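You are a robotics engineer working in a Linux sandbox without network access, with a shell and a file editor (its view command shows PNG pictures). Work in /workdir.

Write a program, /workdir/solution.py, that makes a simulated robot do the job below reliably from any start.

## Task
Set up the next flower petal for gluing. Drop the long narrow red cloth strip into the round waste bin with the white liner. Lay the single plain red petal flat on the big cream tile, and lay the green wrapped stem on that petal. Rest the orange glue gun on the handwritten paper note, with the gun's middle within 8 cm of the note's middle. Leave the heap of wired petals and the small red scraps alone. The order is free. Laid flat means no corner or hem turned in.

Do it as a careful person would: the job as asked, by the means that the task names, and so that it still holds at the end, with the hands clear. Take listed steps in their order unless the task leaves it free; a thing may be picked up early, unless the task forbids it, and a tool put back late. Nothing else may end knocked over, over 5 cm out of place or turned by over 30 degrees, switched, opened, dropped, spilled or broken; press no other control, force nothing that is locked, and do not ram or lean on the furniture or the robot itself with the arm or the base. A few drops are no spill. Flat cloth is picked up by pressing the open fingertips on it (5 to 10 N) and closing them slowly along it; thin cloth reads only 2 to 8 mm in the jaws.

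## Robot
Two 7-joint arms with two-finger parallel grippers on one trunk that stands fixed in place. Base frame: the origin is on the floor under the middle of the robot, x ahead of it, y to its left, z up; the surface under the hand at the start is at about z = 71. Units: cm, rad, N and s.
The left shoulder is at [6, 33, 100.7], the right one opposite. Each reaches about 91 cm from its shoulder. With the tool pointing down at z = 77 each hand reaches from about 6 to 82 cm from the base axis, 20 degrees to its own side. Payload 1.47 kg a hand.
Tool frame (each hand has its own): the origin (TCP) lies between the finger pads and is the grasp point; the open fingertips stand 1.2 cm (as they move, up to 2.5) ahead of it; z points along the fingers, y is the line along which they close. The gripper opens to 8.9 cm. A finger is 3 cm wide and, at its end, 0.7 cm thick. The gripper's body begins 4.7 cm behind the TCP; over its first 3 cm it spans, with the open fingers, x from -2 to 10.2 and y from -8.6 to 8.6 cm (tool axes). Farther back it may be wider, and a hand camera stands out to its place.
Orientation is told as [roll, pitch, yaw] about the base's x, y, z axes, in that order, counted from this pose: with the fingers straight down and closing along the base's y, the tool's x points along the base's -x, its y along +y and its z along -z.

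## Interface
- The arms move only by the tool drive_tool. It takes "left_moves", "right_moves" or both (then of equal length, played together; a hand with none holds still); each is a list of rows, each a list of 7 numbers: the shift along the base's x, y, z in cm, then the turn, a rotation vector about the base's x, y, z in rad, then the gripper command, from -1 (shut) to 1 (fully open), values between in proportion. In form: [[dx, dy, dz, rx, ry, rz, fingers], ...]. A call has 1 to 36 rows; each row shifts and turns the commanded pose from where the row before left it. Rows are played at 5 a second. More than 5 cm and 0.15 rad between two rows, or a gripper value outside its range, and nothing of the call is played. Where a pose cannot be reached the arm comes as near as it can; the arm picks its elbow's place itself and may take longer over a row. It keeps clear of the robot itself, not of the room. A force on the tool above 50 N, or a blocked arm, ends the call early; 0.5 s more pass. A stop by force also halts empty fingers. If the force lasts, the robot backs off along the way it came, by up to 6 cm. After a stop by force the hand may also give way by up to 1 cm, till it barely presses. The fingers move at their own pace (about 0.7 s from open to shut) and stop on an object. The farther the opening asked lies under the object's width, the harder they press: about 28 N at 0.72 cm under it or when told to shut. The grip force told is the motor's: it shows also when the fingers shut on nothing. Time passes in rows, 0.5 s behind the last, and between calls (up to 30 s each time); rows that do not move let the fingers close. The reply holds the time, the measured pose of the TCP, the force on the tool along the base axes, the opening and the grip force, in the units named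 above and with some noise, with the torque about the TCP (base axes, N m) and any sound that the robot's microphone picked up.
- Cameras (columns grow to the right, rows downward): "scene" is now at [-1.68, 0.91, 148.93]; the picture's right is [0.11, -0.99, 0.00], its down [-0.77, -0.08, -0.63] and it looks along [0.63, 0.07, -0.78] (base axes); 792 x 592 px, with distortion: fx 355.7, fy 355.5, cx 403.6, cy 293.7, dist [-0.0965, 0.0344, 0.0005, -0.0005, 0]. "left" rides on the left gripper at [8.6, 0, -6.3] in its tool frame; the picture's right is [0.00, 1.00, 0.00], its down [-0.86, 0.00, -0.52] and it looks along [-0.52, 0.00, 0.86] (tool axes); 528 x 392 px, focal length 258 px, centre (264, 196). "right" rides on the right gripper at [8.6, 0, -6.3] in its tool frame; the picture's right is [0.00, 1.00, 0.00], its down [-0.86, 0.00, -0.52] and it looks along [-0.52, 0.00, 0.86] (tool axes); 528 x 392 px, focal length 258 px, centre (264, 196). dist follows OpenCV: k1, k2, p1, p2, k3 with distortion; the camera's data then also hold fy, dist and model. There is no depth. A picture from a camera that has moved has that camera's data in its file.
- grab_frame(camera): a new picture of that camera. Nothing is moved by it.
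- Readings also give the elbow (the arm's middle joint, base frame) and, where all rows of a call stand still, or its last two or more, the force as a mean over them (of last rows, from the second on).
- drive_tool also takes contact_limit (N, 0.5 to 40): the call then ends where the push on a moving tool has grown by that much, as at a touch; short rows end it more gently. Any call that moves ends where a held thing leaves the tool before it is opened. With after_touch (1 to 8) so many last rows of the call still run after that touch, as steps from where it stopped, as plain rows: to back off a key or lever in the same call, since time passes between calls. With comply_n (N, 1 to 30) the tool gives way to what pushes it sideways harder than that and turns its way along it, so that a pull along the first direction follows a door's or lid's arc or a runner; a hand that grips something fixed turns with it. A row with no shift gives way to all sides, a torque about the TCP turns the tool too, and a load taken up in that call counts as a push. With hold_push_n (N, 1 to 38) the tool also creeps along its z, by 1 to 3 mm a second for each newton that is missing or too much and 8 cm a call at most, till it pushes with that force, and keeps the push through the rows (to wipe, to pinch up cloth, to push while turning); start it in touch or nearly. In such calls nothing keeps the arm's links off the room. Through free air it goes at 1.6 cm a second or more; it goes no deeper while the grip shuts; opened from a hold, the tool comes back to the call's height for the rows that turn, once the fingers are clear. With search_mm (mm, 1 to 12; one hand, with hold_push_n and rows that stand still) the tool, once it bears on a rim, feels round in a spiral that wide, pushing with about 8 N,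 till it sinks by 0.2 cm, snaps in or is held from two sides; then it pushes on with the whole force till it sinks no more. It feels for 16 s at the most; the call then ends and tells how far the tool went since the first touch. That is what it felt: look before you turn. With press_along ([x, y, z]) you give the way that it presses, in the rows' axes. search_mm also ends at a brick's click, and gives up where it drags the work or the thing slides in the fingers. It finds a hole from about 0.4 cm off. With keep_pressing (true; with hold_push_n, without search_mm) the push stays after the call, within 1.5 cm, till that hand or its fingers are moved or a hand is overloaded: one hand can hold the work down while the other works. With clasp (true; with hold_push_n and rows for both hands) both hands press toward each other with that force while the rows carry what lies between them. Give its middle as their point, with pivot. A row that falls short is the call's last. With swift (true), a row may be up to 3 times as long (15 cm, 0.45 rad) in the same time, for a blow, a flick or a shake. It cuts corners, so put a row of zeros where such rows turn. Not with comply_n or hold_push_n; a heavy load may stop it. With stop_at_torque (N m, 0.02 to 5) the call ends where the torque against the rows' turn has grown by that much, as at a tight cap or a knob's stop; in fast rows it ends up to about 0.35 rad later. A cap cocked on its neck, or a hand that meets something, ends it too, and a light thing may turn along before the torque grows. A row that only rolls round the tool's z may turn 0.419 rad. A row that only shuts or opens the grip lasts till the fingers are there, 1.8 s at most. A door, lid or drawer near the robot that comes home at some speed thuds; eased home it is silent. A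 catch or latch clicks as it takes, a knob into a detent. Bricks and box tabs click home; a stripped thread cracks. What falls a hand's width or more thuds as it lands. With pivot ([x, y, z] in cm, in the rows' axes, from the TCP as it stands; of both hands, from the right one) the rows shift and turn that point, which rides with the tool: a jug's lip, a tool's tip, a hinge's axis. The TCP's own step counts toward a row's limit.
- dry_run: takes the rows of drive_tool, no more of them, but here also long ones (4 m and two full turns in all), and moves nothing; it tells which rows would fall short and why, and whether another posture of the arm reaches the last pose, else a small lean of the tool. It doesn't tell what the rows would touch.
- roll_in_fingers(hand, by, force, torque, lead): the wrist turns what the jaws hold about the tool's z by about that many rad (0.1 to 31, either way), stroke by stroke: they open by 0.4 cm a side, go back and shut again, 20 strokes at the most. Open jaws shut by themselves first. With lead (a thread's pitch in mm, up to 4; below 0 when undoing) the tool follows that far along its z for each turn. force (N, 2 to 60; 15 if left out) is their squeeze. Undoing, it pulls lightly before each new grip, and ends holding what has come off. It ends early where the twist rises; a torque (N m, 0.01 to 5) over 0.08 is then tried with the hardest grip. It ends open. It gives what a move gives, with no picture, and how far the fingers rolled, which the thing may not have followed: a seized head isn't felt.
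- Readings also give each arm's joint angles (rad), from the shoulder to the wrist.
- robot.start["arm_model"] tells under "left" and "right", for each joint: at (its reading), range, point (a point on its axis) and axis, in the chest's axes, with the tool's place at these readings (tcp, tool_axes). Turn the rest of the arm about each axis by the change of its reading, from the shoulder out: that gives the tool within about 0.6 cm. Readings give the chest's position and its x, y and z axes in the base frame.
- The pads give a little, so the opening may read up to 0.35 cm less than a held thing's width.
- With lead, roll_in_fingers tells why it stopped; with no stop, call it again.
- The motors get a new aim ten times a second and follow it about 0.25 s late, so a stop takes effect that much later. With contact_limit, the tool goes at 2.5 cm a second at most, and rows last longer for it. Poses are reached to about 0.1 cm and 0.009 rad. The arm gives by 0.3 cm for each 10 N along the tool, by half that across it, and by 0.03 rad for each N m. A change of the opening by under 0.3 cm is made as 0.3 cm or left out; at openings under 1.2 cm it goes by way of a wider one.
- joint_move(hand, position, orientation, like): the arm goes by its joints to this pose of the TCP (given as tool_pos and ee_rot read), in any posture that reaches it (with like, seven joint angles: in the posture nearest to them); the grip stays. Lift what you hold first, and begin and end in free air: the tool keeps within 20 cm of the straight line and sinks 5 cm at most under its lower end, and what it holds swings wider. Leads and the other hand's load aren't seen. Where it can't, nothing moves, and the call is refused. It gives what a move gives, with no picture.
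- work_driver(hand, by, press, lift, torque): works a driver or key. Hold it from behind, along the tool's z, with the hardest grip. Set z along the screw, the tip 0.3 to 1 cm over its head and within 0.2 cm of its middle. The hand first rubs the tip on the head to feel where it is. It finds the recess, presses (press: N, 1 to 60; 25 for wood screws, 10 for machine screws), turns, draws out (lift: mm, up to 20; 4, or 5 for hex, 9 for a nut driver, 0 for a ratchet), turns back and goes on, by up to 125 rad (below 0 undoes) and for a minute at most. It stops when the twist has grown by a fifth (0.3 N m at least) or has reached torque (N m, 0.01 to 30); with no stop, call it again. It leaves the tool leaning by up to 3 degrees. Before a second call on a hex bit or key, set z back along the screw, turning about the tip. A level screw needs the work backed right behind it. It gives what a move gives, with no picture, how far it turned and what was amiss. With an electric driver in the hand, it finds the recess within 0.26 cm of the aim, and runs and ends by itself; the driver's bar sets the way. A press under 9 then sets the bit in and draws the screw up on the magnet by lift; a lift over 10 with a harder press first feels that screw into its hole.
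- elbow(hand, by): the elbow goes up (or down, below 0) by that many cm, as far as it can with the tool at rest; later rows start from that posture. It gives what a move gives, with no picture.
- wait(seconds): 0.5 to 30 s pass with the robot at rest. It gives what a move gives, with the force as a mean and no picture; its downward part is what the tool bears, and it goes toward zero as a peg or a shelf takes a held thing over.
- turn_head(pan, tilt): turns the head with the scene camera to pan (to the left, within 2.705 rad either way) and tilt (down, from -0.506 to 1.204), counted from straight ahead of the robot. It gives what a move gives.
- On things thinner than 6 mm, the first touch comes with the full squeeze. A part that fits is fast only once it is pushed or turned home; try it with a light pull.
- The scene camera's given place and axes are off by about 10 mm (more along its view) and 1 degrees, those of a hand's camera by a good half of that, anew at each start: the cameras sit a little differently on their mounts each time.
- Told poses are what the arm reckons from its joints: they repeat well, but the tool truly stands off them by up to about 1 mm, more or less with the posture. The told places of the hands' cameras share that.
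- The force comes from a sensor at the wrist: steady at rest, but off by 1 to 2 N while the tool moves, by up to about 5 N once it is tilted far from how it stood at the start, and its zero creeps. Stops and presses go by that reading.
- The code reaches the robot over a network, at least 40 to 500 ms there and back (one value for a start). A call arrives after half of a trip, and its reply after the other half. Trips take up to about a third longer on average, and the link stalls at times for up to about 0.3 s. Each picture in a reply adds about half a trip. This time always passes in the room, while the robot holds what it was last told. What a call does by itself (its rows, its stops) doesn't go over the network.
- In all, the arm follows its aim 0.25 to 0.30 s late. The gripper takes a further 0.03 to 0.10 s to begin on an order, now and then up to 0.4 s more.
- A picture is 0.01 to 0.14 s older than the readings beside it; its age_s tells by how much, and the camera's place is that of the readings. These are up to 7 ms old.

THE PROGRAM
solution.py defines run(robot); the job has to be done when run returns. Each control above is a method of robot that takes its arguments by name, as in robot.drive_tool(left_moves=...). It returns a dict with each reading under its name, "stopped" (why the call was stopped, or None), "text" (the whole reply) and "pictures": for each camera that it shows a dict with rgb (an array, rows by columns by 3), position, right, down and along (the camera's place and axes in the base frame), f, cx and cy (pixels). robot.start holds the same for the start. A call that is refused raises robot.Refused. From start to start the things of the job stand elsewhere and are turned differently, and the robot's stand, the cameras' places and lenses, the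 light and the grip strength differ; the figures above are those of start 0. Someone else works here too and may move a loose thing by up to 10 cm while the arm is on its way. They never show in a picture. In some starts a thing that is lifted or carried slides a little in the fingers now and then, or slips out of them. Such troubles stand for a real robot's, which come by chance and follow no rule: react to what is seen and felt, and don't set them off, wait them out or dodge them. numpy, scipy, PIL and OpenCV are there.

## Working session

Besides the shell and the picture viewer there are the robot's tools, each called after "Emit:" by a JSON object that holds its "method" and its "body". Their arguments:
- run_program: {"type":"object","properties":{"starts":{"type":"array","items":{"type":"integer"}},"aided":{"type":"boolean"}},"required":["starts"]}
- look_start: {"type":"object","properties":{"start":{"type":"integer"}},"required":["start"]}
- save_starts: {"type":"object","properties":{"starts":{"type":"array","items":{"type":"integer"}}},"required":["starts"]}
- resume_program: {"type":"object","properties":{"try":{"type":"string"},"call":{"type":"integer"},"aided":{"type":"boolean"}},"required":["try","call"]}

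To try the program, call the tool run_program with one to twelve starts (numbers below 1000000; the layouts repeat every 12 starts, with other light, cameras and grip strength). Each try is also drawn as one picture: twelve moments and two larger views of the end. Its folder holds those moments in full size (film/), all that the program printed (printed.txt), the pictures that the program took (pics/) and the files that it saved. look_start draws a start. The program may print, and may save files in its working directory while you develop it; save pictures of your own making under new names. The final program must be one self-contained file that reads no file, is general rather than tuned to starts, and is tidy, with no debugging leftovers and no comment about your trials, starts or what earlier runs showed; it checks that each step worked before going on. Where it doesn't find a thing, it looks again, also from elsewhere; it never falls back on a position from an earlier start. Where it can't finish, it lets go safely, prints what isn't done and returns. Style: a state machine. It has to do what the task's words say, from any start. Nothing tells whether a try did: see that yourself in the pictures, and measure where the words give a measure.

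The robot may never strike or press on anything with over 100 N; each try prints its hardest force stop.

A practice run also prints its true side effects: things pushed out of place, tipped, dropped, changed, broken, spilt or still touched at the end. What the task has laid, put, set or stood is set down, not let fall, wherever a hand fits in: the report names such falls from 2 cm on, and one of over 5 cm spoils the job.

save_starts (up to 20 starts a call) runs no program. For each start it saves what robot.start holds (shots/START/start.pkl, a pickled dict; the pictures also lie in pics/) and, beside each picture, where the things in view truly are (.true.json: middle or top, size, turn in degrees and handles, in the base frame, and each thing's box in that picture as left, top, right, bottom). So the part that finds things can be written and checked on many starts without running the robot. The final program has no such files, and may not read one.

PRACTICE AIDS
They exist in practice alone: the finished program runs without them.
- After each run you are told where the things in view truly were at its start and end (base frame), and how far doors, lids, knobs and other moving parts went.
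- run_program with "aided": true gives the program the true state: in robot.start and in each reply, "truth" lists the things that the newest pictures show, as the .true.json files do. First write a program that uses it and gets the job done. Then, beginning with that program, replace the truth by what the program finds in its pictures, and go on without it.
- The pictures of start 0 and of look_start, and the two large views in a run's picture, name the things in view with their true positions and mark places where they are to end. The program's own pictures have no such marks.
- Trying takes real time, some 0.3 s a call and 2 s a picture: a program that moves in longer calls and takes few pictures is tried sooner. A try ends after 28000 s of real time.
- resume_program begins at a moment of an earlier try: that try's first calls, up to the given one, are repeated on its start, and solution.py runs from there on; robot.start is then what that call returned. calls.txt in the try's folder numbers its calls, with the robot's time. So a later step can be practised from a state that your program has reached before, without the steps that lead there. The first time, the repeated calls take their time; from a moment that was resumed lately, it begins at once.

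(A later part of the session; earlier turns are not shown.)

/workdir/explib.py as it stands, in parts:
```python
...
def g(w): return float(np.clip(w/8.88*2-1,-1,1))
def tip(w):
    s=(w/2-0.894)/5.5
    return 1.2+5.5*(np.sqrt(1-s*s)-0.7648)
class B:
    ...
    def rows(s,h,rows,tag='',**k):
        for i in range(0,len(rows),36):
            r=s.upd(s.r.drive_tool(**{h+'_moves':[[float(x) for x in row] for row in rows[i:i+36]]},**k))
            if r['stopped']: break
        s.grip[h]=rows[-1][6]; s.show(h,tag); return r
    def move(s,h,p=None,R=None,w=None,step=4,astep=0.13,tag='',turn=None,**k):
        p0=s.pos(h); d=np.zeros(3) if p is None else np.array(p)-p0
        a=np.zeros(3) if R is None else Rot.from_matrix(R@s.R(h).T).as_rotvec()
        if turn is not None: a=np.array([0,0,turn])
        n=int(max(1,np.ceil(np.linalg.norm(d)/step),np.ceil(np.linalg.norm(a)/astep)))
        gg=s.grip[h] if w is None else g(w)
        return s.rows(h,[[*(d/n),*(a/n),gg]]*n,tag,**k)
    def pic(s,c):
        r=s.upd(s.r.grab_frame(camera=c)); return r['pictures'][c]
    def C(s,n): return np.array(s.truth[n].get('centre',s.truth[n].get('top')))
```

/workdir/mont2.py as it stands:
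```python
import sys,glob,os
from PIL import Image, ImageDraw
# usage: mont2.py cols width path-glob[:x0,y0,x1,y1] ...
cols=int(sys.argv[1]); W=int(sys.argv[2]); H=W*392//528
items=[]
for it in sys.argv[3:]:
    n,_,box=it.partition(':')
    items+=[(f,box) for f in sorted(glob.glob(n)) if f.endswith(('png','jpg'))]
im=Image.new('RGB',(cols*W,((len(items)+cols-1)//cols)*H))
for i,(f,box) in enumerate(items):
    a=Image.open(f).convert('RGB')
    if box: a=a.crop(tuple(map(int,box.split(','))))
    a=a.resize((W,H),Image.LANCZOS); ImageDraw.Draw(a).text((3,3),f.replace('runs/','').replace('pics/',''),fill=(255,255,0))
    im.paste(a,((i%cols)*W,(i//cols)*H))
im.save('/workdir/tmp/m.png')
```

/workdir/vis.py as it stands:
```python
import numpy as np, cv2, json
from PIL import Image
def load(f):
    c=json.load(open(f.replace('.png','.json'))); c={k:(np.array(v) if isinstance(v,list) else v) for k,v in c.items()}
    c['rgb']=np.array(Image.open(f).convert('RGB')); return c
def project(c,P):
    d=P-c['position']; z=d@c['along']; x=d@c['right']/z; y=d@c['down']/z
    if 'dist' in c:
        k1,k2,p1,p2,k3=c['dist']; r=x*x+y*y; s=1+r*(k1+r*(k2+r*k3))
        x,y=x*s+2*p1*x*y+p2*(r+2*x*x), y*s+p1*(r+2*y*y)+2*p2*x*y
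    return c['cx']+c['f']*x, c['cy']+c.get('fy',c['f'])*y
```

View /workdir/tmp/m.png

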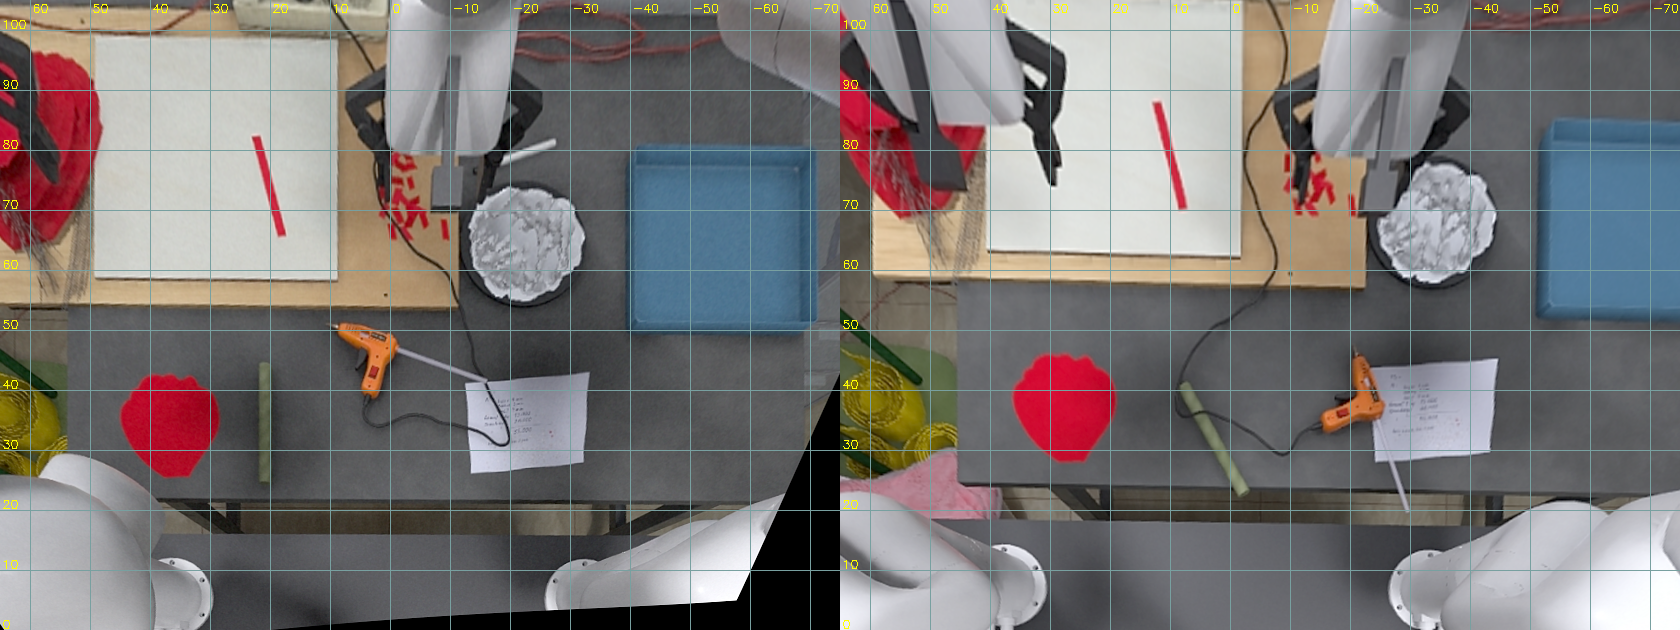

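```bash
cd /workdir
cat > e3.py <<'E'
def yawmove(b,h,p,yaw,w=None,step=4,astep=.13,**k):
    cur=b.last[h+'_ee_rot'][2]; prev=b.yaw[h]; cur=prev+(cur-prev+np.pi)%(2*np.pi)-np.pi
    b.yaw[h]=yaw
    return b.move(h,p,None,w,step,astep,turn=yaw-cur,**k)
def r2(a): return np.array([[np.cos(a),-np.sin(a)],[np.sin(a),np.cos(a)]])
def run(robot):
    b=B(robot); b.yaw={'left':0,'right':0}
    b.show=lambda h,tag='': tag and print(tag,b.last[h+'_tool_pos'],'F',b.last[h+'_contact_force'],'M',b.last[h+'_moment'],b.last[h+'_finger_gap'],b.last[h+'_grasp_force'],str(b.last.get('stopped'))[:30])
    yawmove(b,'right',[28,-58,102],-np.pi/2)
    yawmove(b,'left',[28,58,102],np.pi/2)
    robot.turn_head(pan=0,tilt=0.95); b.pic('scene')
    gun=b.C('hot glue gun'); ps=np.radians(b.truth['hot glue gun']['yaw']); note=b.C('handwritten note'); T=b.C('work tile'); bn=b.C('waste bin'); stem=b.C('wrapped flower stem')
    G=np.array([-4.3,3.3]); E=np.array([-4.35,9]); best=None
    S=np.array([[x,-4.25] for x in np.arange(-24,7,1.)])
    for d in np.radians(np.arange(-90,91,5)):
        for o in [(0,0)]+[(2.5*np.cos(a),2.5*np.sin(a)) for a in np.arange(8)*np.pi/4]:
            c=note[:2]+o; P=c+S@r2(ps+d).T
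            if (P[:,0]<19).any() or ((P[:,0]>T[0]-27)&(P[:,1]>T[1]-43)).any() or (np.linalg.norm(P-bn[:2],axis=1)<12.5).any() or ((P[:,0]>T[0]-30)&(P[:,1]<T[1]-67)).any(): continue
            cost=abs(d)*8+np.linalg.norm(c+r2(ps+d)@E-gun[:2]-r2(ps)@E)+.5*np.linalg.norm(o)
            if best is None or cost<best[0]: best=(cost,d,c)
    _,d,c=best
    yaw=ps+np.pi/2; yaw+=np.pi*np.round((-2.8-yaw-d/2)/np.pi)
    gp=gun[:2]+r2(ps)@G; fp=c+r2(ps+d)@G
    print('turn',round(np.degrees(d)),'to',c,'yaw',round(yaw,2))
    for y in (-np.pi/2,-1.5*np.pi):
        yawmove(b,'right',[*gun[:2],89],y); b.pic('right')
    yawmove(b,'right',[*gp,87],yaw,w=5.6); b.pic('right')
    b.move('right',[*gp,77.5]); b.pic('right')
    b.move('right',[*gp,71.5+2.5],step=.5,contact_limit=4,tag='down')
    b.rows('right',[[0]*6+[g(3.8)]]+[[0]*6+[-1]]*2,tag='shut')
    b.move('right',[*gp,77.5],step=1,tag='lift'); b.pic('right'); b.pic('scene'); t=b.truth['hot glue gun']; print('  held',t['centre'],t['yaw'],t['tilt'],t['foot_top_z'])
    yawmove(b,'right',[*fp,77.5],yaw+d,step=1.5,astep=.07,tag='over'); b.pic('right')
    b.move('right',[*fp,73],step=.4,contact_limit=4,tag='set')
    b.rows('right',[[0]*6+[g(5)]]*2)
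    b.move('right',[*fp,88],step=2); b.pic('right')
    yawmove(b,'right',[28,-58,102],-np.pi/2); b.pic('scene')
    t=b.truth['wrapped flower stem']; print('  stem moved',b.C('wrapped flower stem')-stem)
    a=np.radians(t['yaw']); a+=np.pi*np.round((2.8-a)/np.pi)
    yawmove(b,'left',[*t['centre'][:2],90],a); b.pic('left')
    yawmove(b,'left',[*b.C('plain petal')[:2],90],np.pi); b.pic('left')
    yawmove(b,'left',[T[0]-14,T[1]-6,95],np.pi/2); b.pic('left')
E
cat explib.py e3.py > solution.py
```

```text
(no output)
```

Emit:
{"method": "run_program", "body": {"starts": [1,2,3,7,8,9], "aided": true}}

```text
start 1: the program ran to its end; ended at 63 s after 31 calls; force stops 0; side effects: none; picture: runs/004_start1/film.png
truly, at the start (base frame, cm): cloth strip middle [69.1, 13.2, 72.9], its own corners [[77.2, 16.2, 72.9], [60.6, 11.8, 72.8], [61.0, 10.4, 72.7], [77.6, 14.7, 72.8]], 100% lying open; waste bin middle [61.2, -29.2, 61.8], turned -90.0 degrees; plain petal middle [30.9, 30.0, 71.2], its own corners [[24.2, 34.7, 71.0], [21.7, 27.0, 71.0], [35.8, 23.3, 71.0], [38.0, 34.8, 71.0]], 100% lying open; work tile top [73.8, 22.0, 72.7], turned -90.0 degrees; wrapped flower stem middle [27.6, 11.8, 72.0], turned -63.0 degrees; hot glue gun middle [33.3, -18.0, 72.3], turned 149.0 degrees; handwritten note middle [31.2, -30.4, 71.0], its own corners [[22.2, -21.3, 71.0], [25.0, -40.2, 71.0], [40.3, -40.6, 71.0], [37.4, -19.6, 71.0]], 100% lying open; glue gun switch middle [36.4, -21.2, 73.7], turned to 12.0 degrees (shut -12.0, open 12.0); glue stick in the gun middle [47.6, -21.4, 72.5], slid to -0.0 (shut 0.0, open 9.0); glue gun trigger middle [35.1, -17.6, 72.4], turned to -0.0 degrees (shut 0.0, open 22.0); glue gun cord middle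 [54.0, -9.4, 73.1]; cloth offcut middle [62.9, -15.9, 72.1], its own corners [[61.1, -16.7, 72.0], [64.6, -16.2, 72.0], [64.7, -15.1, 72.0], [61.2, -15.5, 72.0]], 100% lying open; cloth offcut middle [62.2, -9.2, 72.1], its own corners [[61.1, -10.8, 72.0], [63.4, -9.2, 72.1], [63.3, -7.7, 72.0], [61.0, -9.3, 72.0]], 100% lying open; cloth offcut middle [62.5, -7.1, 72.1], its own corners [[61.0, -7.9, 72.0], [63.8, -7.5, 72.1], [63.9, -6.2, 72.0], [61.1, -6.7, 72.0]], 100% lying open; cloth offcut middle [64.3, -12.4, 72.1], its own corners [[63.6, -13.3, 72.0], [65.9, -12.5, 72.1], [65.0, -11.5, 72.1], [62.8, -12.4, 72.0]], 100% lying open; cloth offcut middle [64.3, -10.1, 72.1], its own corners [[63.1, -10.4, 72.1], [65.6, -11.5, 72.2], [65.5, -9.9, 72.2], [63.0, -8.7, 72.0]], 100% lying open
truly, at the end (base frame, cm): cloth strip middle [69.1, 13.2, 72.9], its own corners [[77.2, 16.2, 72.9], [60.6, 11.8, 72.8], [61.0, 10.4, 72.7], [77.6, 14.7, 72.8]], 100% lying open; waste bin middle [61.2, -29.2, 61.8], turned -90.0 degrees; plain petal middle [30.9, 30.0, 71.2], its own corners [[24.2, 34.7, 71.0], [21.7, 27.0, 71.0], [35.8, 23.3, 71.0], [38.0, 34.8, 71.0]], 100% lying open; work tile top [73.8, 22.0, 72.7], turned -90.0 degrees; wrapped flower stem middle [27.6, 11.8, 72.0], turned -63.0 degrees; hot glue gun middle [31.2, -27.9, 72.3], turned 139.0 degrees; handwritten note middle [31.1, -30.4, 71.0], its own corners [[22.2, -21.2, 71.0], [24.9, -40.1, 71.0], [40.2, -40.6, 71.0], [37.4, -19.6, 71.0]], 100% lying open; ceramic work tile middle [73.8, 22.0, 72.3], turned -90.0 degrees; cloth offcut middle [65.9, -5.7, 72.1], its own corners [[64.5, -5.8, 72.0], [66.7, -6.8, 72.0], [67.3, -5.7, 72.0], [65.1, -4.7, 72.0]], 100% lying open; cloth offcut middle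 [62.5, -7.1, 72.1], its own corners [[61.0, -7.9, 72.0], [63.8, -7.5, 72.1], [63.9, -6.2, 72.0], [61.1, -6.7, 72.0]], 100% lying open; cloth offcut middle [69.4, -5.5, 72.0], its own corners [[67.9, -6.1, 72.0], [70.9, -6.1, 72.0], [70.8, -5.0, 72.0], [67.8, -5.0, 72.0]], 100% lying open; cloth offcut middle [65.2, -8.0, 72.1], its own corners [[64.0, -9.3, 72.0], [66.7, -8.0, 72.0], [66.4, -6.7, 72.0], [63.7, -8.0, 72.0]], 100% lying open; cloth offcut middle [72.6, -5.8, 72.1], its own corners [[71.6, -6.4, 72.1], [74.2, -6.2, 72.1], [73.5, -5.2, 72.0], [70.9, -5.4, 72.0]], 100% lying open; cloth offcut middle [62.2, -9.2, 72.1], its own corners [[61.1, -10.8, 72.0], [63.4, -9.2, 72.1], [63.3, -7.7, 72.0], [61.0, -9.3, 72.0]], 100% lying open; cloth offcut middle [68.4, -7.9, 72.0], its own corners [[66.8, -8.2, 72.0], [69.7, -9.0, 72.0], [70.0, -7.6, 72.0], [67.1, -6.8, 72.0]], 100% lying open; cloth offcut middle [71.0, -7.7, 72.1], its own corners [[71.4, -8.9, 72.1], [71.9, -6.3, 72.0], [70.5, -6.6, 72.0], [70.1, -9.1, 72.0]], 100% lying open
truly, parts that move: glue gun switch turns from -12 (shut) to 12 (open) degrees: 12 at the start, 12 to 12 on the way, 12 at the end; glue stick in the gun slides from 0 (shut) to 90 (open) mm: -0 at the start, -0 to -0 on the way, 0 at the end; glue gun trigger turns from 0 (shut) to 22 (open) degrees: -0 at the start, -0 to -0 on the way, -0 at the end
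turn -10 to [ 31.2 -27.9] yaw -2.11
down [35.29, -23.02, 74.02] F [-0.2, -0.2, 0.1] M [0.02, -0.04, 0.0] 5.59 0.1 None
shut [35.26, -23.01, 73.99] F [-0.4, -0.2, 0.3] M [0.02, -0.05, 0.03] 3.0 27.3 None
lift [35.28, -23.09, 77.53] F [0.0, -0.2, -1.3] M [-0.02, 0.02, -0.01] 3.0 28.2 None
  held [33.3, -18.0, 75.8] 149.0 1 [74.4, 77.2]
over [32.33, -33.23, 77.51] F [-0.1, 0.4, -1.5] M [-0.12, 0.02, -0.01] 3.0 27.7 None
set [32.33, -33.22, 74.01] F [-0.4, -0.7, -1.3] M [0.03, -0.03, -0.01] 3.0 27.7 stopped in row 11 (right hand)
  stem moved [0. 0. 0.]

start 2: the program ran to its end; ended at 49 s after 31 calls; force stops 0; side effects: none; picture: runs/004_start2/film.png
truly, at the start (base frame, cm): cloth strip middle [74.1, 18.2, 72.9], its own corners [[82.2, 21.2, 72.9], [65.6, 16.8, 72.8], [66.0, 15.4, 72.7], [82.6, 19.7, 72.8]], 100% lying open; waste bin middle [66.2, -24.2, 61.8], turned -90.0 degrees; plain petal middle [35.9, 35.0, 71.2], its own corners [[29.2, 39.7, 71.0], [26.7, 32.0, 71.0], [40.8, 28.3, 71.0], [43.0, 39.8, 71.0]], 100% lying open; work tile top [78.8, 27.0, 72.7], turned -90.0 degrees; wrapped flower stem middle [35.0, 19.0, 72.0], turned 0.0 degrees; hot glue gun middle [45.5, 4.6, 72.3], turned 71.0 degrees; handwritten note middle [36.0, -25.0, 71.0], its own corners [[27.5, -15.5, 71.0], [29.5, -34.5, 71.0], [44.7, -35.6, 71.0], [42.7, -14.5, 71.0]], 100% lying open; glue gun switch middle [43.0, 0.9, 73.7], turned to 12.0 degrees (shut -12.0, open 12.0); glue stick in the gun middle [45.0, -10.1, 72.3], slid to 0.0 (shut 0.0, open 9.0); glue gun trigger middle [46.2, 3.0, 72.3], turned to -0.0 degrees (shut 0.0, open 22.0); glue gun cord middle [61.0, -6.2, 72.8]; cloth offcut middle [67.2, -4.2, 72.1], its own corners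 [[66.1, -5.8, 72.0], [68.4, -4.2, 72.1], [68.3, -2.7, 72.0], [66.0, -4.3, 72.0]], 100% lying open; cloth offcut middle [67.5, -2.1, 72.1], its own corners [[66.0, -2.9, 72.0], [68.8, -2.5, 72.1], [68.9, -1.2, 72.0], [66.1, -1.7, 72.0]], 100% lying open; cloth offcut middle [67.9, -10.9, 72.1], its own corners [[66.1, -11.7, 72.0], [69.6, -11.2, 72.0], [69.7, -10.1, 72.0], [66.2, -10.5, 72.0]], 100% lying open; cloth offcut middle [69.3, -5.1, 72.1], its own corners [[68.1, -5.4, 72.1], [70.6, -6.5, 72.2], [70.5, -4.9, 72.2], [68.0, -3.7, 72.0]], 100% lying open; cloth offcut middle [69.3, -7.4, 72.1], its own corners [[68.6, -8.3, 72.0], [70.9, -7.5, 72.1], [70.0, -6.5, 72.1], [67.8, -7.4, 72.0]], 100% lying open
truly, at the end (base frame, cm): cloth strip middle [74.1, 18.2, 72.9], its own corners [[82.2, 21.2, 72.9], [65.6, 16.8, 72.8], [66.0, 15.4, 72.7], [82.6, 19.7, 72.8]], 100% lying open; waste bin middle [66.2, -24.2, 61.8], turned -90.0 degrees; plain petal middle [35.9, 35.0, 71.2], its own corners [[29.2, 39.7, 71.0], [26.7, 32.0, 71.0], [40.8, 28.3, 71.0], [43.0, 39.8, 71.0]], 100% lying open; work tile top [78.8, 27.0, 72.7], turned -90.0 degrees; wrapped flower stem middle [35.0, 19.0, 72.0], turned 0.0 degrees; hot glue gun middle [37.8, -23.1, 72.1], turned 32.0 degrees; handwritten note middle [43.5, -34.0, 71.0], its own corners [[31.6, -29.3, 71.0], [41.9, -45.5, 71.0], [56.0, -39.5, 71.0], [44.7, -21.6, 71.0]], 100% lying open; glue stick in the gun middle [28.3, -34.1, 74.0], slid to 0.0 (shut 0.0, open 9.0); stem wire middle [63.9, 50.9, 72.1], turned -7.0 degrees; stem wire middle [64.0, 50.6, 72.1], turned -7.0 degrees; stem wire middle [64.2, 51.2, 72.1], turned -7.0 degrees; glue gun switch middle [33.7, -24.2, 73.9], turned to 12.0 degrees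 (shut -12.0, open 12.0); stem wire middle [65.0, 49.1, 72.1], turned -5.0 degrees; stem wire middle [65.0, 50.3, 72.1], turned -7.0 degrees; stem wire middle [65.0, 50.0, 72.1], turned -6.0 degrees; stem wire middle [65.3, 48.8, 72.1], turned -5.0 degrees
truly, parts that move: glue gun switch turns from -12 (shut) to 12 (open) degrees: 12 at the start, 12 to 12 on the way, 12 at the end; glue stick in the gun slides from 0 (shut) to 90 (open) mm: 0 at the start, 0 to 0 on the way, 0 at the end; glue gun trigger turns from 0 (shut) to 22 (open) degrees: -0 at the start, -0 to -0 on the way, -0 at the end
turn -40 to [ 37.77 -23.23] yaw -3.47
down [41.02, 1.58, 74.04] F [-0.2, -0.3, -0.4] M [0.04, -0.03, 0.0] 5.59 0.0 None
shut [41.02, 1.58, 74.06] F [-0.1, -0.3, -0.4] M [0.06, -0.07, 0.0] 3.04 21.8 None
lift [40.93, 1.59, 77.45] F [-0.1, -0.1, -2.1] M [0.04, 0.04, 0.0] 2.99 22.0 None
  held [45.4, 4.7, 75.7] 71.0 0 [74.4, 77.0]
over [32.53, -22.42, 77.46] F [-0.4, -0.3, -1.3] M [0.12, -0.04, 0.01] 2.99 21.6 None
set [32.45, -22.64, 74.18] F [0.3, -0.4, 0.2] M [0.01, -0.09, 0.05] 2.99 21.9 stopped in row 11 (right hand)
  stem moved [0. 0. 0.]

start 3: the program ran to its end; ended at 60 s after 31 calls; force stops 0; side effects: none; picture: runs/004_start3/film.png
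truly, at the start (base frame, cm): cloth strip middle [69.1, 8.2, 72.9], its own corners [[77.2, 11.2, 72.9], [60.6, 6.8, 72.8], [61.0, 5.4, 72.7], [77.6, 9.7, 72.8]], 100% lying open; waste bin middle [61.2, -34.2, 61.8], turned -90.0 degrees; plain petal middle [30.9, 25.0, 71.2], its own corners [[24.2, 29.7, 71.0], [21.7, 22.0, 71.0], [35.8, 18.3, 71.0], [38.0, 29.8, 71.0]], 100% lying open; work tile top [73.8, 17.0, 72.7], turned -90.0 degrees; wrapped flower stem middle [24.0, -12.1, 72.0], turned 64.0 degrees; hot glue gun middle [41.2, -6.8, 72.3], turned -109.0 degrees; handwritten note middle [31.0, -35.0, 71.0], its own corners [[22.4, -25.5, 71.0], [24.4, -44.5, 71.0], [39.7, -45.6, 71.0], [37.7, -24.5, 71.0]], 100% lying open; cloth offcut middle [62.9, -20.9, 72.1], its own corners [[61.1, -21.7, 72.0], [64.6, -21.2, 72.0], [64.7, -20.1, 72.0], [61.2, -20.5, 72.0]], 100% lying open; glue gun cord middle [65.5, -11.1, 73.9]; cloth offcut middle [64.3, -17.4, 72.1], its own corners [[63.6, -18.3, 72.0], [65.9, -17.5, 72.1], [65.0, -16.5, 72.1], [62.8, -17.4, 72.0]], 100% lying open; cloth offcut middle [62.2, -14.2, 72.1], its own corners [[61.1, -15.8, 72.0], [63.4, -14.2, 72.1], [63.3, -12.7, 72.0], [61.0, -14.3, 72.0]], 100% lying open; cloth offcut middle [64.3, -15.1, 72.1], its own corners [[63.1, -15.4, 72.1], [65.6, -16.5, 72.2], [65.5, -14.9, 72.2], [63.0, -13.7, 72.0]], 100% lying open; cloth offcut middle [66.0, -16.6, 72.1], its own corners [[66.1, -17.9, 72.0], [67.2, -15.6, 72.1], [65.9, -15.3, 72.1], [64.8, -17.6, 72.0]], 100% lying open; cloth offcut middle [65.8, -15.1, 72.2], its own corners [[64.5, -15.7, 72.2], [66.7, -15.7, 72.2], [67.2, -14.5, 72.2], [65.0, -14.5, 72.2]], 100% lying open; cloth offcut middle [62.5, -12.1, 72.1], its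 own corners [[61.0, -12.9, 72.0], [63.8, -12.5, 72.1], [63.9, -11.2, 72.0], [61.1, -11.7, 72.0]], 100% lying open; cloth offcut middle [65.2, -13.0, 72.1], its own corners [[64.0, -14.3, 72.0], [66.7, -13.0, 72.0], [66.4, -11.7, 72.0], [63.7, -13.0, 72.0]], 100% lying open
truly, at the end (base frame, cm): cloth strip middle [69.1, 8.2, 72.9], its own corners [[77.2, 11.2, 72.9], [60.6, 6.8, 72.8], [61.0, 5.4, 72.7], [77.6, 9.7, 72.8]], 100% lying open; waste bin middle [61.2, -34.2, 61.8], turned -90.0 degrees; plain petal middle [30.9, 25.0, 71.2], its own corners [[24.2, 29.7, 71.0], [21.7, 22.0, 71.0], [35.8, 18.3, 71.0], [38.0, 29.8, 71.0]], 100% lying open; work tile top [73.8, 17.0, 72.7], turned -90.0 degrees; wrapped flower stem middle [24.0, -12.1, 72.0], turned 64.0 degrees; hot glue gun middle [31.6, -32.2, 72.3], turned -96.0 degrees; handwritten note middle [31.0, -35.0, 71.0], its own corners [[22.4, -25.5, 71.0], [24.4, -44.5, 71.0], [39.7, -45.6, 71.0], [37.7, -24.5, 71.0]], 100% lying open; ceramic work tile middle [73.8, 17.0, 72.3], turned -90.0 degrees; cloth offcut middle [65.9, -10.7, 72.1], its own corners [[64.5, -10.8, 72.0], [66.7, -11.8, 72.0], [67.3, -10.7, 72.0], [65.1, -9.7, 72.0]], 100% lying open; cloth offcut middle [62.5, -12.1, 72.1], its own corners [[61.0, -12.9, 72.0], [63.8, -12.5, 72.1], [63.9, -11.2, 72.0], [61.1, -11.7, 72.0]], 100% lying open; cloth offcut middle [69.4, -10.5, 72.0], its own corners [[67.9, -11.1, 72.0], [70.9, -11.1, 72.0], [70.8, -10.0, 72.0], [67.8, -10.0, 72.0]], 100% lying open; cloth offcut middle [65.2, -13.0, 72.1], its own corners [[64.0, -14.3, 72.0], [66.7, -13.0, 72.0], [66.4, -11.7, 72.0], [63.7, -13.0, 72.0]], 100% lying open; cloth offcut middle [72.7, -10.9, 72.1], its own corners [[71.6, -11.3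, 72.1], [74.2, -11.6, 72.0], [73.7, -10.4, 72.0], [71.2, -10.1, 72.0]], 100% lying open; cloth offcut middle [62.2, -14.2, 72.1], its own corners [[61.1, -15.8, 72.0], [63.4, -14.2, 72.1], [63.3, -12.7, 72.0], [61.0, -14.3, 72.0]], 100% lying open; cloth offcut middle [68.4, -12.9, 72.0], its own corners [[66.8, -13.2, 72.0], [69.7, -14.0, 72.0], [70.0, -12.6, 72.0], [67.1, -11.8, 72.0]], 100% lying open; cloth offcut middle [67.6, -14.0, 72.1], its own corners [[67.4, -15.1, 72.1], [69.1, -13.4, 72.1], [67.8, -13.0, 72.1], [66.1, -14.7, 72.1]], 100% lying open
truly, parts that move: glue stick in the gun slides from 0 (shut) to 90 (open) mm: 0 at the start, 0 to 0 on the way, 0 at the end; glue gun switch turns from -12 (shut) to 12 (open) degrees: 12 at the start, 12 to 12 on the way, 12 at the end; glue gun trigger turns from 0 (shut) to 22 (open) degrees: -0 at the start, -0 to -0 on the way, -0 at the end
turn 5 to [ 31.  -32.5] yaw -3.47
down [45.74, -3.8, 74.04] F [0.2, 0.1, 0.1] M [-0.02, 0.03, -0.01] 5.6 0.1 None
shut [45.73, -3.8, 74.06] F [0.2, 0.1, 0.3] M [-0.04, 0.04, -0.01] 3.05 28.1 None
lift [45.7, -3.77, 77.5] F [0.2, 0.0, -1.6] M [-0.02, -0.01, 0.0] 3.05 27.6 None
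  held [41.1, -6.8, 75.8] -109.0 0 [74.4, 77.1]
over [35.28, -29.08, 77.51] F [-0.1, 0.0, -1.3] M [-0.02, -0.06, 0.03] 3.05 27.4 None
set [35.28, -29.03, 74.02] F [0.1, 0.0, 0.0] M [0.03, 0.04, -0.01] 3.0 27.9 stopped in row 11 (right hand)
  stem moved [0. 0. 0.]

start 7: the program ran to its end; ended at 61 s after 31 calls; force stops 0; side effects: glue stick is still touched; picture: runs/004_start7/film.png
truly, at the start (base frame, cm): cloth strip middle [74.1, 8.3, 72.9], its own corners [[82.2, 11.2, 72.9], [65.6, 6.8, 72.8], [66.0, 5.4, 72.7], [82.6, 9.7, 72.8]], 100% lying open; waste bin middle [66.2, -34.2, 61.8], turned -90.0 degrees; plain petal middle [35.9, 25.0, 71.2], its own corners [[29.2, 29.7, 71.0], [26.7, 22.0, 71.0], [40.8, 18.3, 71.0], [43.0, 29.8, 71.0]], 100% lying open; work tile top [78.8, 17.0, 72.7], turned -90.0 degrees; wrapped flower stem middle [35.0, 9.0, 72.0], turned 0.0 degrees; hot glue gun middle [33.5, -5.7, 72.3], turned -63.0 degrees; handwritten note middle [36.0, -35.0, 71.0], its own corners [[27.5, -25.5, 71.0], [29.4, -44.5, 71.0], [44.7, -45.6, 71.0], [42.7, -24.5, 71.0]], 100% lying open; glue gun switch middle [32.6, -1.3, 73.7], turned to 12.0 degrees (shut -12.0, open 12.0); glue gun trigger middle [31.8, -5.1, 72.3], turned to -0.0 degrees (shut 0.0, open 22.0); glue gun cord middle [64.1, -2.9, 73.8]; stem wire middle [65.3, 38.2, 72.1], turned -4.0 degrees; stem wire middle [65.0, 39.1, 72.1], turned -5.0 degrees; stem wire middle [64.0, 40.6, 72.1], turned -7.0 degrees; stem wire middle [65.3, 38.8, 72.1], turned -5.0 degrees; stem wire middle [63.9, 40.9, 72.1], turned -7.0 degrees; stem wire middle [66.1, 37.9, 72.1], turned -4.0 degrees
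truly, at the end (base frame, cm): cloth strip middle [74.1, 8.3, 72.9], its own corners [[82.2, 11.2, 72.9], [65.6, 6.8, 72.8], [66.0, 5.4, 72.7], [82.6, 9.7, 72.8]], 100% lying open; waste bin middle [66.2, -34.2, 61.8], turned -90.0 degrees; plain petal middle [35.9, 25.0, 71.2], its own corners [[29.2, 29.7, 71.0], [26.7, 22.0, 71.0], [40.8, 18.3, 71.0], [43.0, 29.8, 71.0]], 100% lying open; work tile top [78.8, 17.0, 72.7], turned -90.0 degrees; wrapped flower stem middle [34.9, 8.9, 72.0], turned 0.0 degrees; hot glue gun middle [37.3, -31.2, 72.3], turned -34.0 degrees; handwritten note middle [36.0, -35.0, 71.0], its own corners [[27.4, -25.5, 71.0], [29.6, -44.6, 71.0], [44.9, -45.5, 71.0], [42.6, -24.4, 71.0]], 100% lying open; ceramic work tile middle [78.8, 17.0, 72.3], turned -90.0 degrees; glue gun cord middle [61.8, -11.1, 73.8]; cloth offcut middle [70.9, -10.7, 72.1], its own corners [[69.5, -10.7, 72.0], [71.7, -11.8, 72.0], [72.3, -10.7, 72.0], [70.1, -9.7, 72.0]], 100% lying open; cloth offcut middle [74.4, -10.5, 72.0], its own corners [[72.9, -11.0, 72.0], [75.9, -11.0, 72.0], [75.8, -9.9, 72.0], [72.8, -9.9, 72.0]], 100% lying open; cloth offcut middle [67.6, -12.5, 72.1], its own corners [[66.5, -13.7, 72.0], [69.0, -12.5, 72.1], [68.7, -11.3, 72.0], [66.2, -12.5, 72.0]], 100% lying open; cloth offcut middle [70.2, -13.0, 72.1], its own corners [[69.0, -14.3, 72.0], [71.7, -13.0, 72.0], [71.4, -11.7, 72.0], [68.7, -13.0, 72.0]], 100% lying open; cloth offcut middle [77.6, -10.8, 72.1], its own corners [[76.6, -11.4, 72.1], [79.2, -11.2, 72.1], [78.5, -10.2, 72.0], [75.9, -10.4, 72.0]], 100% lying open; cloth offcut middle [67.2, -14.3, 72.1], its own corners [[66.1, -15.8, 72.1], [68.4, -14.2, 72.1], [68.3, -12.7, 72.0], [66.0, -14.3, 72.0]], 100%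 lying open; cloth offcut middle [73.4, -12.9, 72.0], its own corners [[71.8, -13.2, 72.0], [74.7, -14.0, 72.0], [75.0, -12.6, 72.0], [72.1, -11.8, 72.0]], 100% lying open
truly, parts that move: glue gun switch turns from -12 (shut) to 12 (open) degrees: 12 at the start, 12 to 12 on the way, 12 at the end; glue gun trigger turns from 0 (shut) to 22 (open) degrees: -0 at the start, -0 to -0 on the way, -0 at the end; glue stick in the gun slides from 0 (shut) to 90 (open) mm: 0 at the start, 0 to 0.1 on the way, 0.1 at the end
turn 0 to [ 36.  -32.5] yaw -2.67
down [34.56, -0.37, 73.98] F [0.0, -0.1, -0.4] M [0.02, -0.01, 0.0] 5.6 0.0 None
shut [34.54, -0.38, 74.0] F [0.0, 0.3, -0.1] M [0.01, 0.01, -0.01] 3.0 21.0 None
lift [34.53, -0.4, 77.52] F [0.3, -0.1, -1.3] M [0.06, -0.02, 0.0] 3.0 20.6 None
  held [33.5, -5.8, 75.8] -64.0 0 [74.5, 77.1]
over [37.04, -27.21, 77.48] F [-0.3, -0.2, -1.7] M [0.07, -0.07, 0.03] 3.0 20.8 None
set [37.04, -27.23, 74.0] F [-0.3, 0.3, -0.1] M [-0.02, -0.07, 0.02] 3.0 20.9 stopped in row 11 (right hand)
  stem moved [-0.1 -0.1  0. ]

start 8: the program ran to its end; ended at 50 s after 31 calls; force stops 0; side effects: none; picture: runs/004_start8/film.png
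truly, at the start (base frame, cm): cloth strip middle [74.1, 8.2, 72.9], its own corners [[82.2, 11.2, 72.9], [65.6, 6.8, 72.8], [66.0, 5.4, 72.7], [82.6, 9.7, 72.8]], 100% lying open; waste bin middle [66.2, -34.2, 61.8], turned -90.0 degrees; plain petal middle [35.9, 25.0, 71.2], its own corners [[29.2, 29.7, 71.0], [26.7, 22.0, 71.0], [40.8, 18.3, 71.0], [43.0, 29.8, 71.0]], 100% lying open; work tile top [78.8, 17.0, 72.7], turned -90.0 degrees; wrapped flower stem middle [30.0, 1.0, 72.0], turned 30.0 degrees; hot glue gun middle [38.4, -19.0, 72.3], turned 19.0 degrees; handwritten note middle [36.0, -35.0, 71.0], its own corners [[27.4, -25.5, 71.0], [29.4, -44.5, 71.0], [44.7, -45.6, 71.0], [42.7, -24.5, 71.0]], 100% lying open; glue gun switch middle [34.0, -19.3, 73.7], turned to 12.0 degrees (shut -12.0, open 12.0); glue gun trigger middle [37.6, -20.6, 72.4], turned to -0.0 degrees (shut 0.0, open 22.0); glue gun cord middle [60.0, -3.7, 73.7]; glue stick in the gun middle [26.6, -27.8, 72.4], slid to 0.0 (shut 0.0, open 9.0); cloth offcut middle [67.2, -14.2, 72.1], its own corners [[66.1, -15.8, 72.0], [68.4, -14.2, 72.1], [68.3, -12.7, 72.0], [66.0, -14.3, 72.0]], 100% lying open; cloth offcut middle [67.5, -12.1, 72.1], its own corners [[66.0, -12.9, 72.0], [68.8, -12.5, 72.1], [68.9, -11.2, 72.0], [66.1, -11.7, 72.0]], 100% lying open; cloth offcut middle [67.9, -20.9, 72.1], its own corners [[66.1, -21.7, 72.0], [69.6, -21.2, 72.0], [69.7, -20.1, 72.0], [66.2, -20.5, 72.0]], 100% lying open; cloth offcut middle [69.3, -15.1, 72.1], its own corners [[68.1, -15.4, 72.1], [70.6, -16.5, 72.2], [70.5, -14.9, 72.2], [68.0, -13.7, 72.0]], 100% lying open; cloth offcut middle [69.3, -17.4, 72.1], its own corners [[68.6, -18.3, 72.0], [70.9, -17.5, 72.1], [70.0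, -16.5, 72.1], [67.8, -17.4, 72.0]], 100% lying open
truly, at the end (base frame, cm): cloth strip middle [74.1, 8.2, 72.9], its own corners [[82.2, 11.2, 72.9], [65.6, 6.8, 72.8], [66.0, 5.4, 72.7], [82.6, 9.7, 72.8]], 100% lying open; waste bin middle [66.2, -34.2, 61.8], turned -90.0 degrees; plain petal middle [35.9, 25.0, 71.2], its own corners [[29.2, 29.7, 71.0], [26.7, 22.0, 71.0], [40.8, 18.3, 71.0], [43.0, 29.8, 71.0]], 100% lying open; work tile top [78.8, 17.0, 72.7], turned -90.0 degrees; wrapped flower stem middle [30.0, 0.8, 72.0], turned 30.0 degrees; hot glue gun middle [38.1, -33.5, 72.3], turned 30.0 degrees; handwritten note middle [36.0, -35.0, 71.0], its own corners [[27.5, -25.4, 71.0], [29.4, -44.5, 71.0], [44.6, -45.6, 71.0], [42.7, -24.5, 71.0]], 100% lying open; ceramic work tile middle [78.8, 17.0, 72.3], turned -90.0 degrees; glue gun cord middle [58.6, -10.4, 73.7]; cloth offcut middle [70.9, -10.7, 72.1], its own corners [[69.5, -10.8, 72.0], [71.7, -11.8, 72.0], [72.3, -10.7, 72.0], [70.1, -9.7, 72.0]], 100% lying open; cloth offcut middle [67.5, -12.1, 72.1], its own corners [[66.0, -12.9, 72.0], [68.8, -12.5, 72.1], [68.9, -11.2, 72.0], [66.1, -11.7, 72.0]], 100% lying open; glue stick in the gun middle [28.2, -44.4, 72.4], slid to 0.0 (shut 0.0, open 9.0); cloth offcut middle [74.4, -10.5, 72.0], its own corners [[72.9, -11.1, 72.0], [75.9, -11.1, 72.0], [75.8, -10.0, 72.0], [72.8, -10.0, 72.0]], 100% lying open; cloth offcut middle [70.2, -13.0, 72.1], its own corners [[69.0, -14.3, 72.0], [71.7, -13.0, 72.0], [71.4, -11.7, 72.0], [68.7, -13.0, 72.0]], 100% lying open; cloth offcut middle [67.2, -14.2, 72.1], its own corners [[66.1, -15.8, 72.0], [68.4, -14.2, 72.1], [68.3, -12.7, 72.0], [66.0, -14.3, 72.0]], 100% lying open; cloth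 offcut middle [73.4, -12.9, 72.0], its own corners [[71.8, -13.2, 72.0], [74.7, -14.0, 72.0], [75.0, -12.6, 72.0], [72.1, -11.8, 72.0]], 100% lying open
truly, parts that move: glue gun switch turns from -12 (shut) to 12 (open) degrees: 12 at the start, 12 to 12 on the way, 12 at the end; glue gun trigger turns from 0 (shut) to 22 (open) degrees: -0 at the start, -0 to -0 on the way, -0 at the end; glue stick in the gun slides from 0 (shut) to 90 (open) mm: 0 at the start, 0 to 0 on the way, 0 at the end
turn 15 to [ 37.77 -33.23] yaw -4.38
down [33.18, -17.39, 74.01] F [0.2, -0.2, -0.3] M [0.02, 0.04, 0.0] 5.6 0.2 None
shut [33.17, -17.31, 74.02] F [0.5, 0.0, 0.1] M [0.04, 0.03, 0.01] 3.01 27.3 None
lift [33.22, -17.35, 77.48] F [-0.2, -0.4, -1.5] M [0.11, 0.0, -0.01] 3.01 28.2 None
  held [38.5, -19.1, 75.8] 19.0 0 [74.5, 77.1]
over [32.35, -32.91, 77.5] F [0.1, 0.4, -1.1] M [0.0, 0.06, -0.01] 2.96 27.7 None
set [32.42, -32.84, 74.14] F [-0.1, 0.0, 0.1] M [0.0, -0.07, 0.0] 2.96 27.9 stopped in row 11 (right hand)
  stem moved [ 0.  -0.2  0. ]

start 9: the program ran to its end; ended at 50 s after 31 calls; force stops 0; side effects: none; picture: runs/004_start9/film.png
truly, at the start (base frame, cm): cloth strip middle [69.1, 18.2, 72.9], its own corners [[77.2, 21.2, 72.9], [60.6, 16.8, 72.8], [61.0, 15.4, 72.7], [77.6, 19.7, 72.8]], 100% lying open; waste bin middle [61.2, -24.2, 61.8], turned -90.0 degrees; plain petal middle [30.9, 35.0, 71.2], its own corners [[24.2, 39.7, 71.0], [21.7, 32.0, 71.0], [35.8, 28.3, 71.0], [38.0, 39.8, 71.0]], 100% lying open; work tile top [73.8, 27.0, 72.7], turned -90.0 degrees; wrapped flower stem middle [23.4, 13.8, 72.0], turned 76.0 degrees; hot glue gun middle [44.7, 8.1, 72.4], turned 13.0 degrees; handwritten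 note middle [31.0, -25.0, 71.0], its own corners [[22.5, -15.5, 71.0], [24.4, -34.5, 71.0], [39.7, -35.6, 71.0], [37.7, -14.5, 71.0]], 100% lying open; stem wire middle [60.3, 48.2, 72.1], turned -4.0 degrees; stem wire middle [61.1, 47.9, 72.1], turned -4.0 degrees; stem wire middle [60.3, 48.8, 72.1], turned -5.0 degrees; stem wire middle [60.0, 49.1, 72.1], turned -5.0 degrees; stem wire middle [61.1, 48.5, 72.1], turned -4.0 degrees; stem wire middle [60.6, 49.4, 72.1], turned -6.0 degrees; stem wire middle [60.6, 49.7, 72.1], turned -6.0 degrees; stem wire middle [60.0, 50.0, 72.1], turned -6.0 degrees; stem wire middle [59.0, 50.6, 72.1], turned -7.0 degrees
truly, at the end (base frame, cm): cloth strip middle [69.1, 18.2, 72.9], its own corners [[77.2, 21.2, 72.9], [60.6, 16.8, 72.8], [61.0, 15.4, 72.7], [77.6, 19.7, 72.8]], 100% lying open; waste bin middle [61.2, -24.2, 61.8], turned -90.0 degrees; plain petal middle [30.9, 35.0, 71.2], its own corners [[24.2, 39.7, 71.0], [21.7, 32.0, 71.0], [35.8, 28.3, 71.0], [38.0, 39.8, 71.0]], 100% lying open; work tile top [73.8, 27.0, 72.7], turned -90.0 degrees; wrapped flower stem middle [23.4, 13.8, 72.0], turned 76.0 degrees; hot glue gun middle [32.8, -23.3, 72.7], turned -68.0 degrees; handwritten note middle [33.8, -30.5, 71.0], its own corners [[23.2, -23.2, 71.0], [29.6, -41.3, 71.0], [44.7, -38.7, 71.0], [37.8, -18.7, 71.0]], 100% lying open; stem wire middle [59.0, 50.6, 72.1], turned -7.0 degrees; stem wire middle [58.9, 50.9, 72.1], turned -7.0 degrees; stem wire middle [60.3, 48.2, 72.1], turned -4.0 degrees; stem wire middle [60.0, 49.1, 72.1], turned -5.0 degrees; stem wire middle [60.3, 48.8, 72.1], turned -5.0 degrees; tray for finished petals middle [60.5, -56.5, 72.7], turned -90.0 degrees; stem wire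 middle [59.2, 51.2, 72.1], turned -7.0 degrees; stem wire middle [60.0, 50.0, 72.1], turned -6.0 degrees; stem wire middle [60.0, 50.3, 72.1], turned -7.0 degrees
truly, parts that move: glue gun switch turns from -12 (shut) to 12 (open) degrees: 12 at the start, 12 to 12 on the way, 12 at the end; glue gun trigger turns from 0 (shut) to 22 (open) degrees: -0 at the start, -0 to -0 on the way, -0 at the end; glue stick in the gun slides from 0 (shut) to 90 (open) mm: -0 at the start, -0 to -0 on the way, 0 at the end
turn -80 to [ 32.77 -23.23] yaw -1.34
down [39.7, 10.24, 73.96] F [0.0, -0.1, 0.0] M [0.01, 0.0, 0.0] 5.59 0.1 None
shut [39.7, 10.23, 73.96] F [-0.1, -0.1, 0.3] M [0.03, -0.03, -0.02] 3.05 27.5 None
lift [39.76, 10.43, 77.46] F [-0.2, -0.2, -1.3] M [0.07, -0.01, -0.01] 3.05 27.7 None
  held [44.7, 8.3, 75.9] 14.0 1 [74.5, 77.3]
over [34.13, -18.09, 77.48] F [0.2, 0.1, -1.4] M [0.03, -0.06, 0.0] 3.0 27.6 None
set [34.23, -17.95, 74.46] F [-0.3, 0.0, 1.3] M [0.02, -0.06, -0.01] 3.0 27.8 stopped in row 11 (right hand)
  stem moved [0. 0. 0.]
```

```bash
cd /workdir; ls runs/004_start2/pics | grep png | tr '\n' ' '; python3 - <<'E'
from vis import *
import glob
rows=[]
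for pair in [(1,2),(3,7),(8,9)]:
  ims=[]
  for s in pair:
    fs=sorted(glob.glob(f'runs/004_start{s}/pics/*scene.png'))
    for f in (fs[1],fs[-1]):
        c=load(f); S=4.4
        y,x=np.meshgrid(np.arange(30,-60,-1/S),np.arange(95,8,-1/S))
        P=np.dstack([x,y,71.5+0*x]); u,v=project(c,P)
        im=cv2.remap(c['rgb'],u.astype('f4'),v.astype('f4'),cv2.INTER_CUBIC)
        im=np.clip(255*(im/255.)**0.65,0,255).astype('u1'); cv2.putText(im,str(s),(5,20),0,.7,(255,255,0),2)
        ims.append(im)
  rows.append(np.hstack(ims))
Image.fromarray(np.vstack(rows)).save('tmp/m.png')
E
```

```text
000_left.png 000_right.png 000_scene.png 005_scene.png 007_right.png 011_right.png 013_right.png 016_right.png 021_right.png 022_scene.png 024_right.png 029_right.png 032_scene.png 034_left.png 036_left.png 038_left.png 
```

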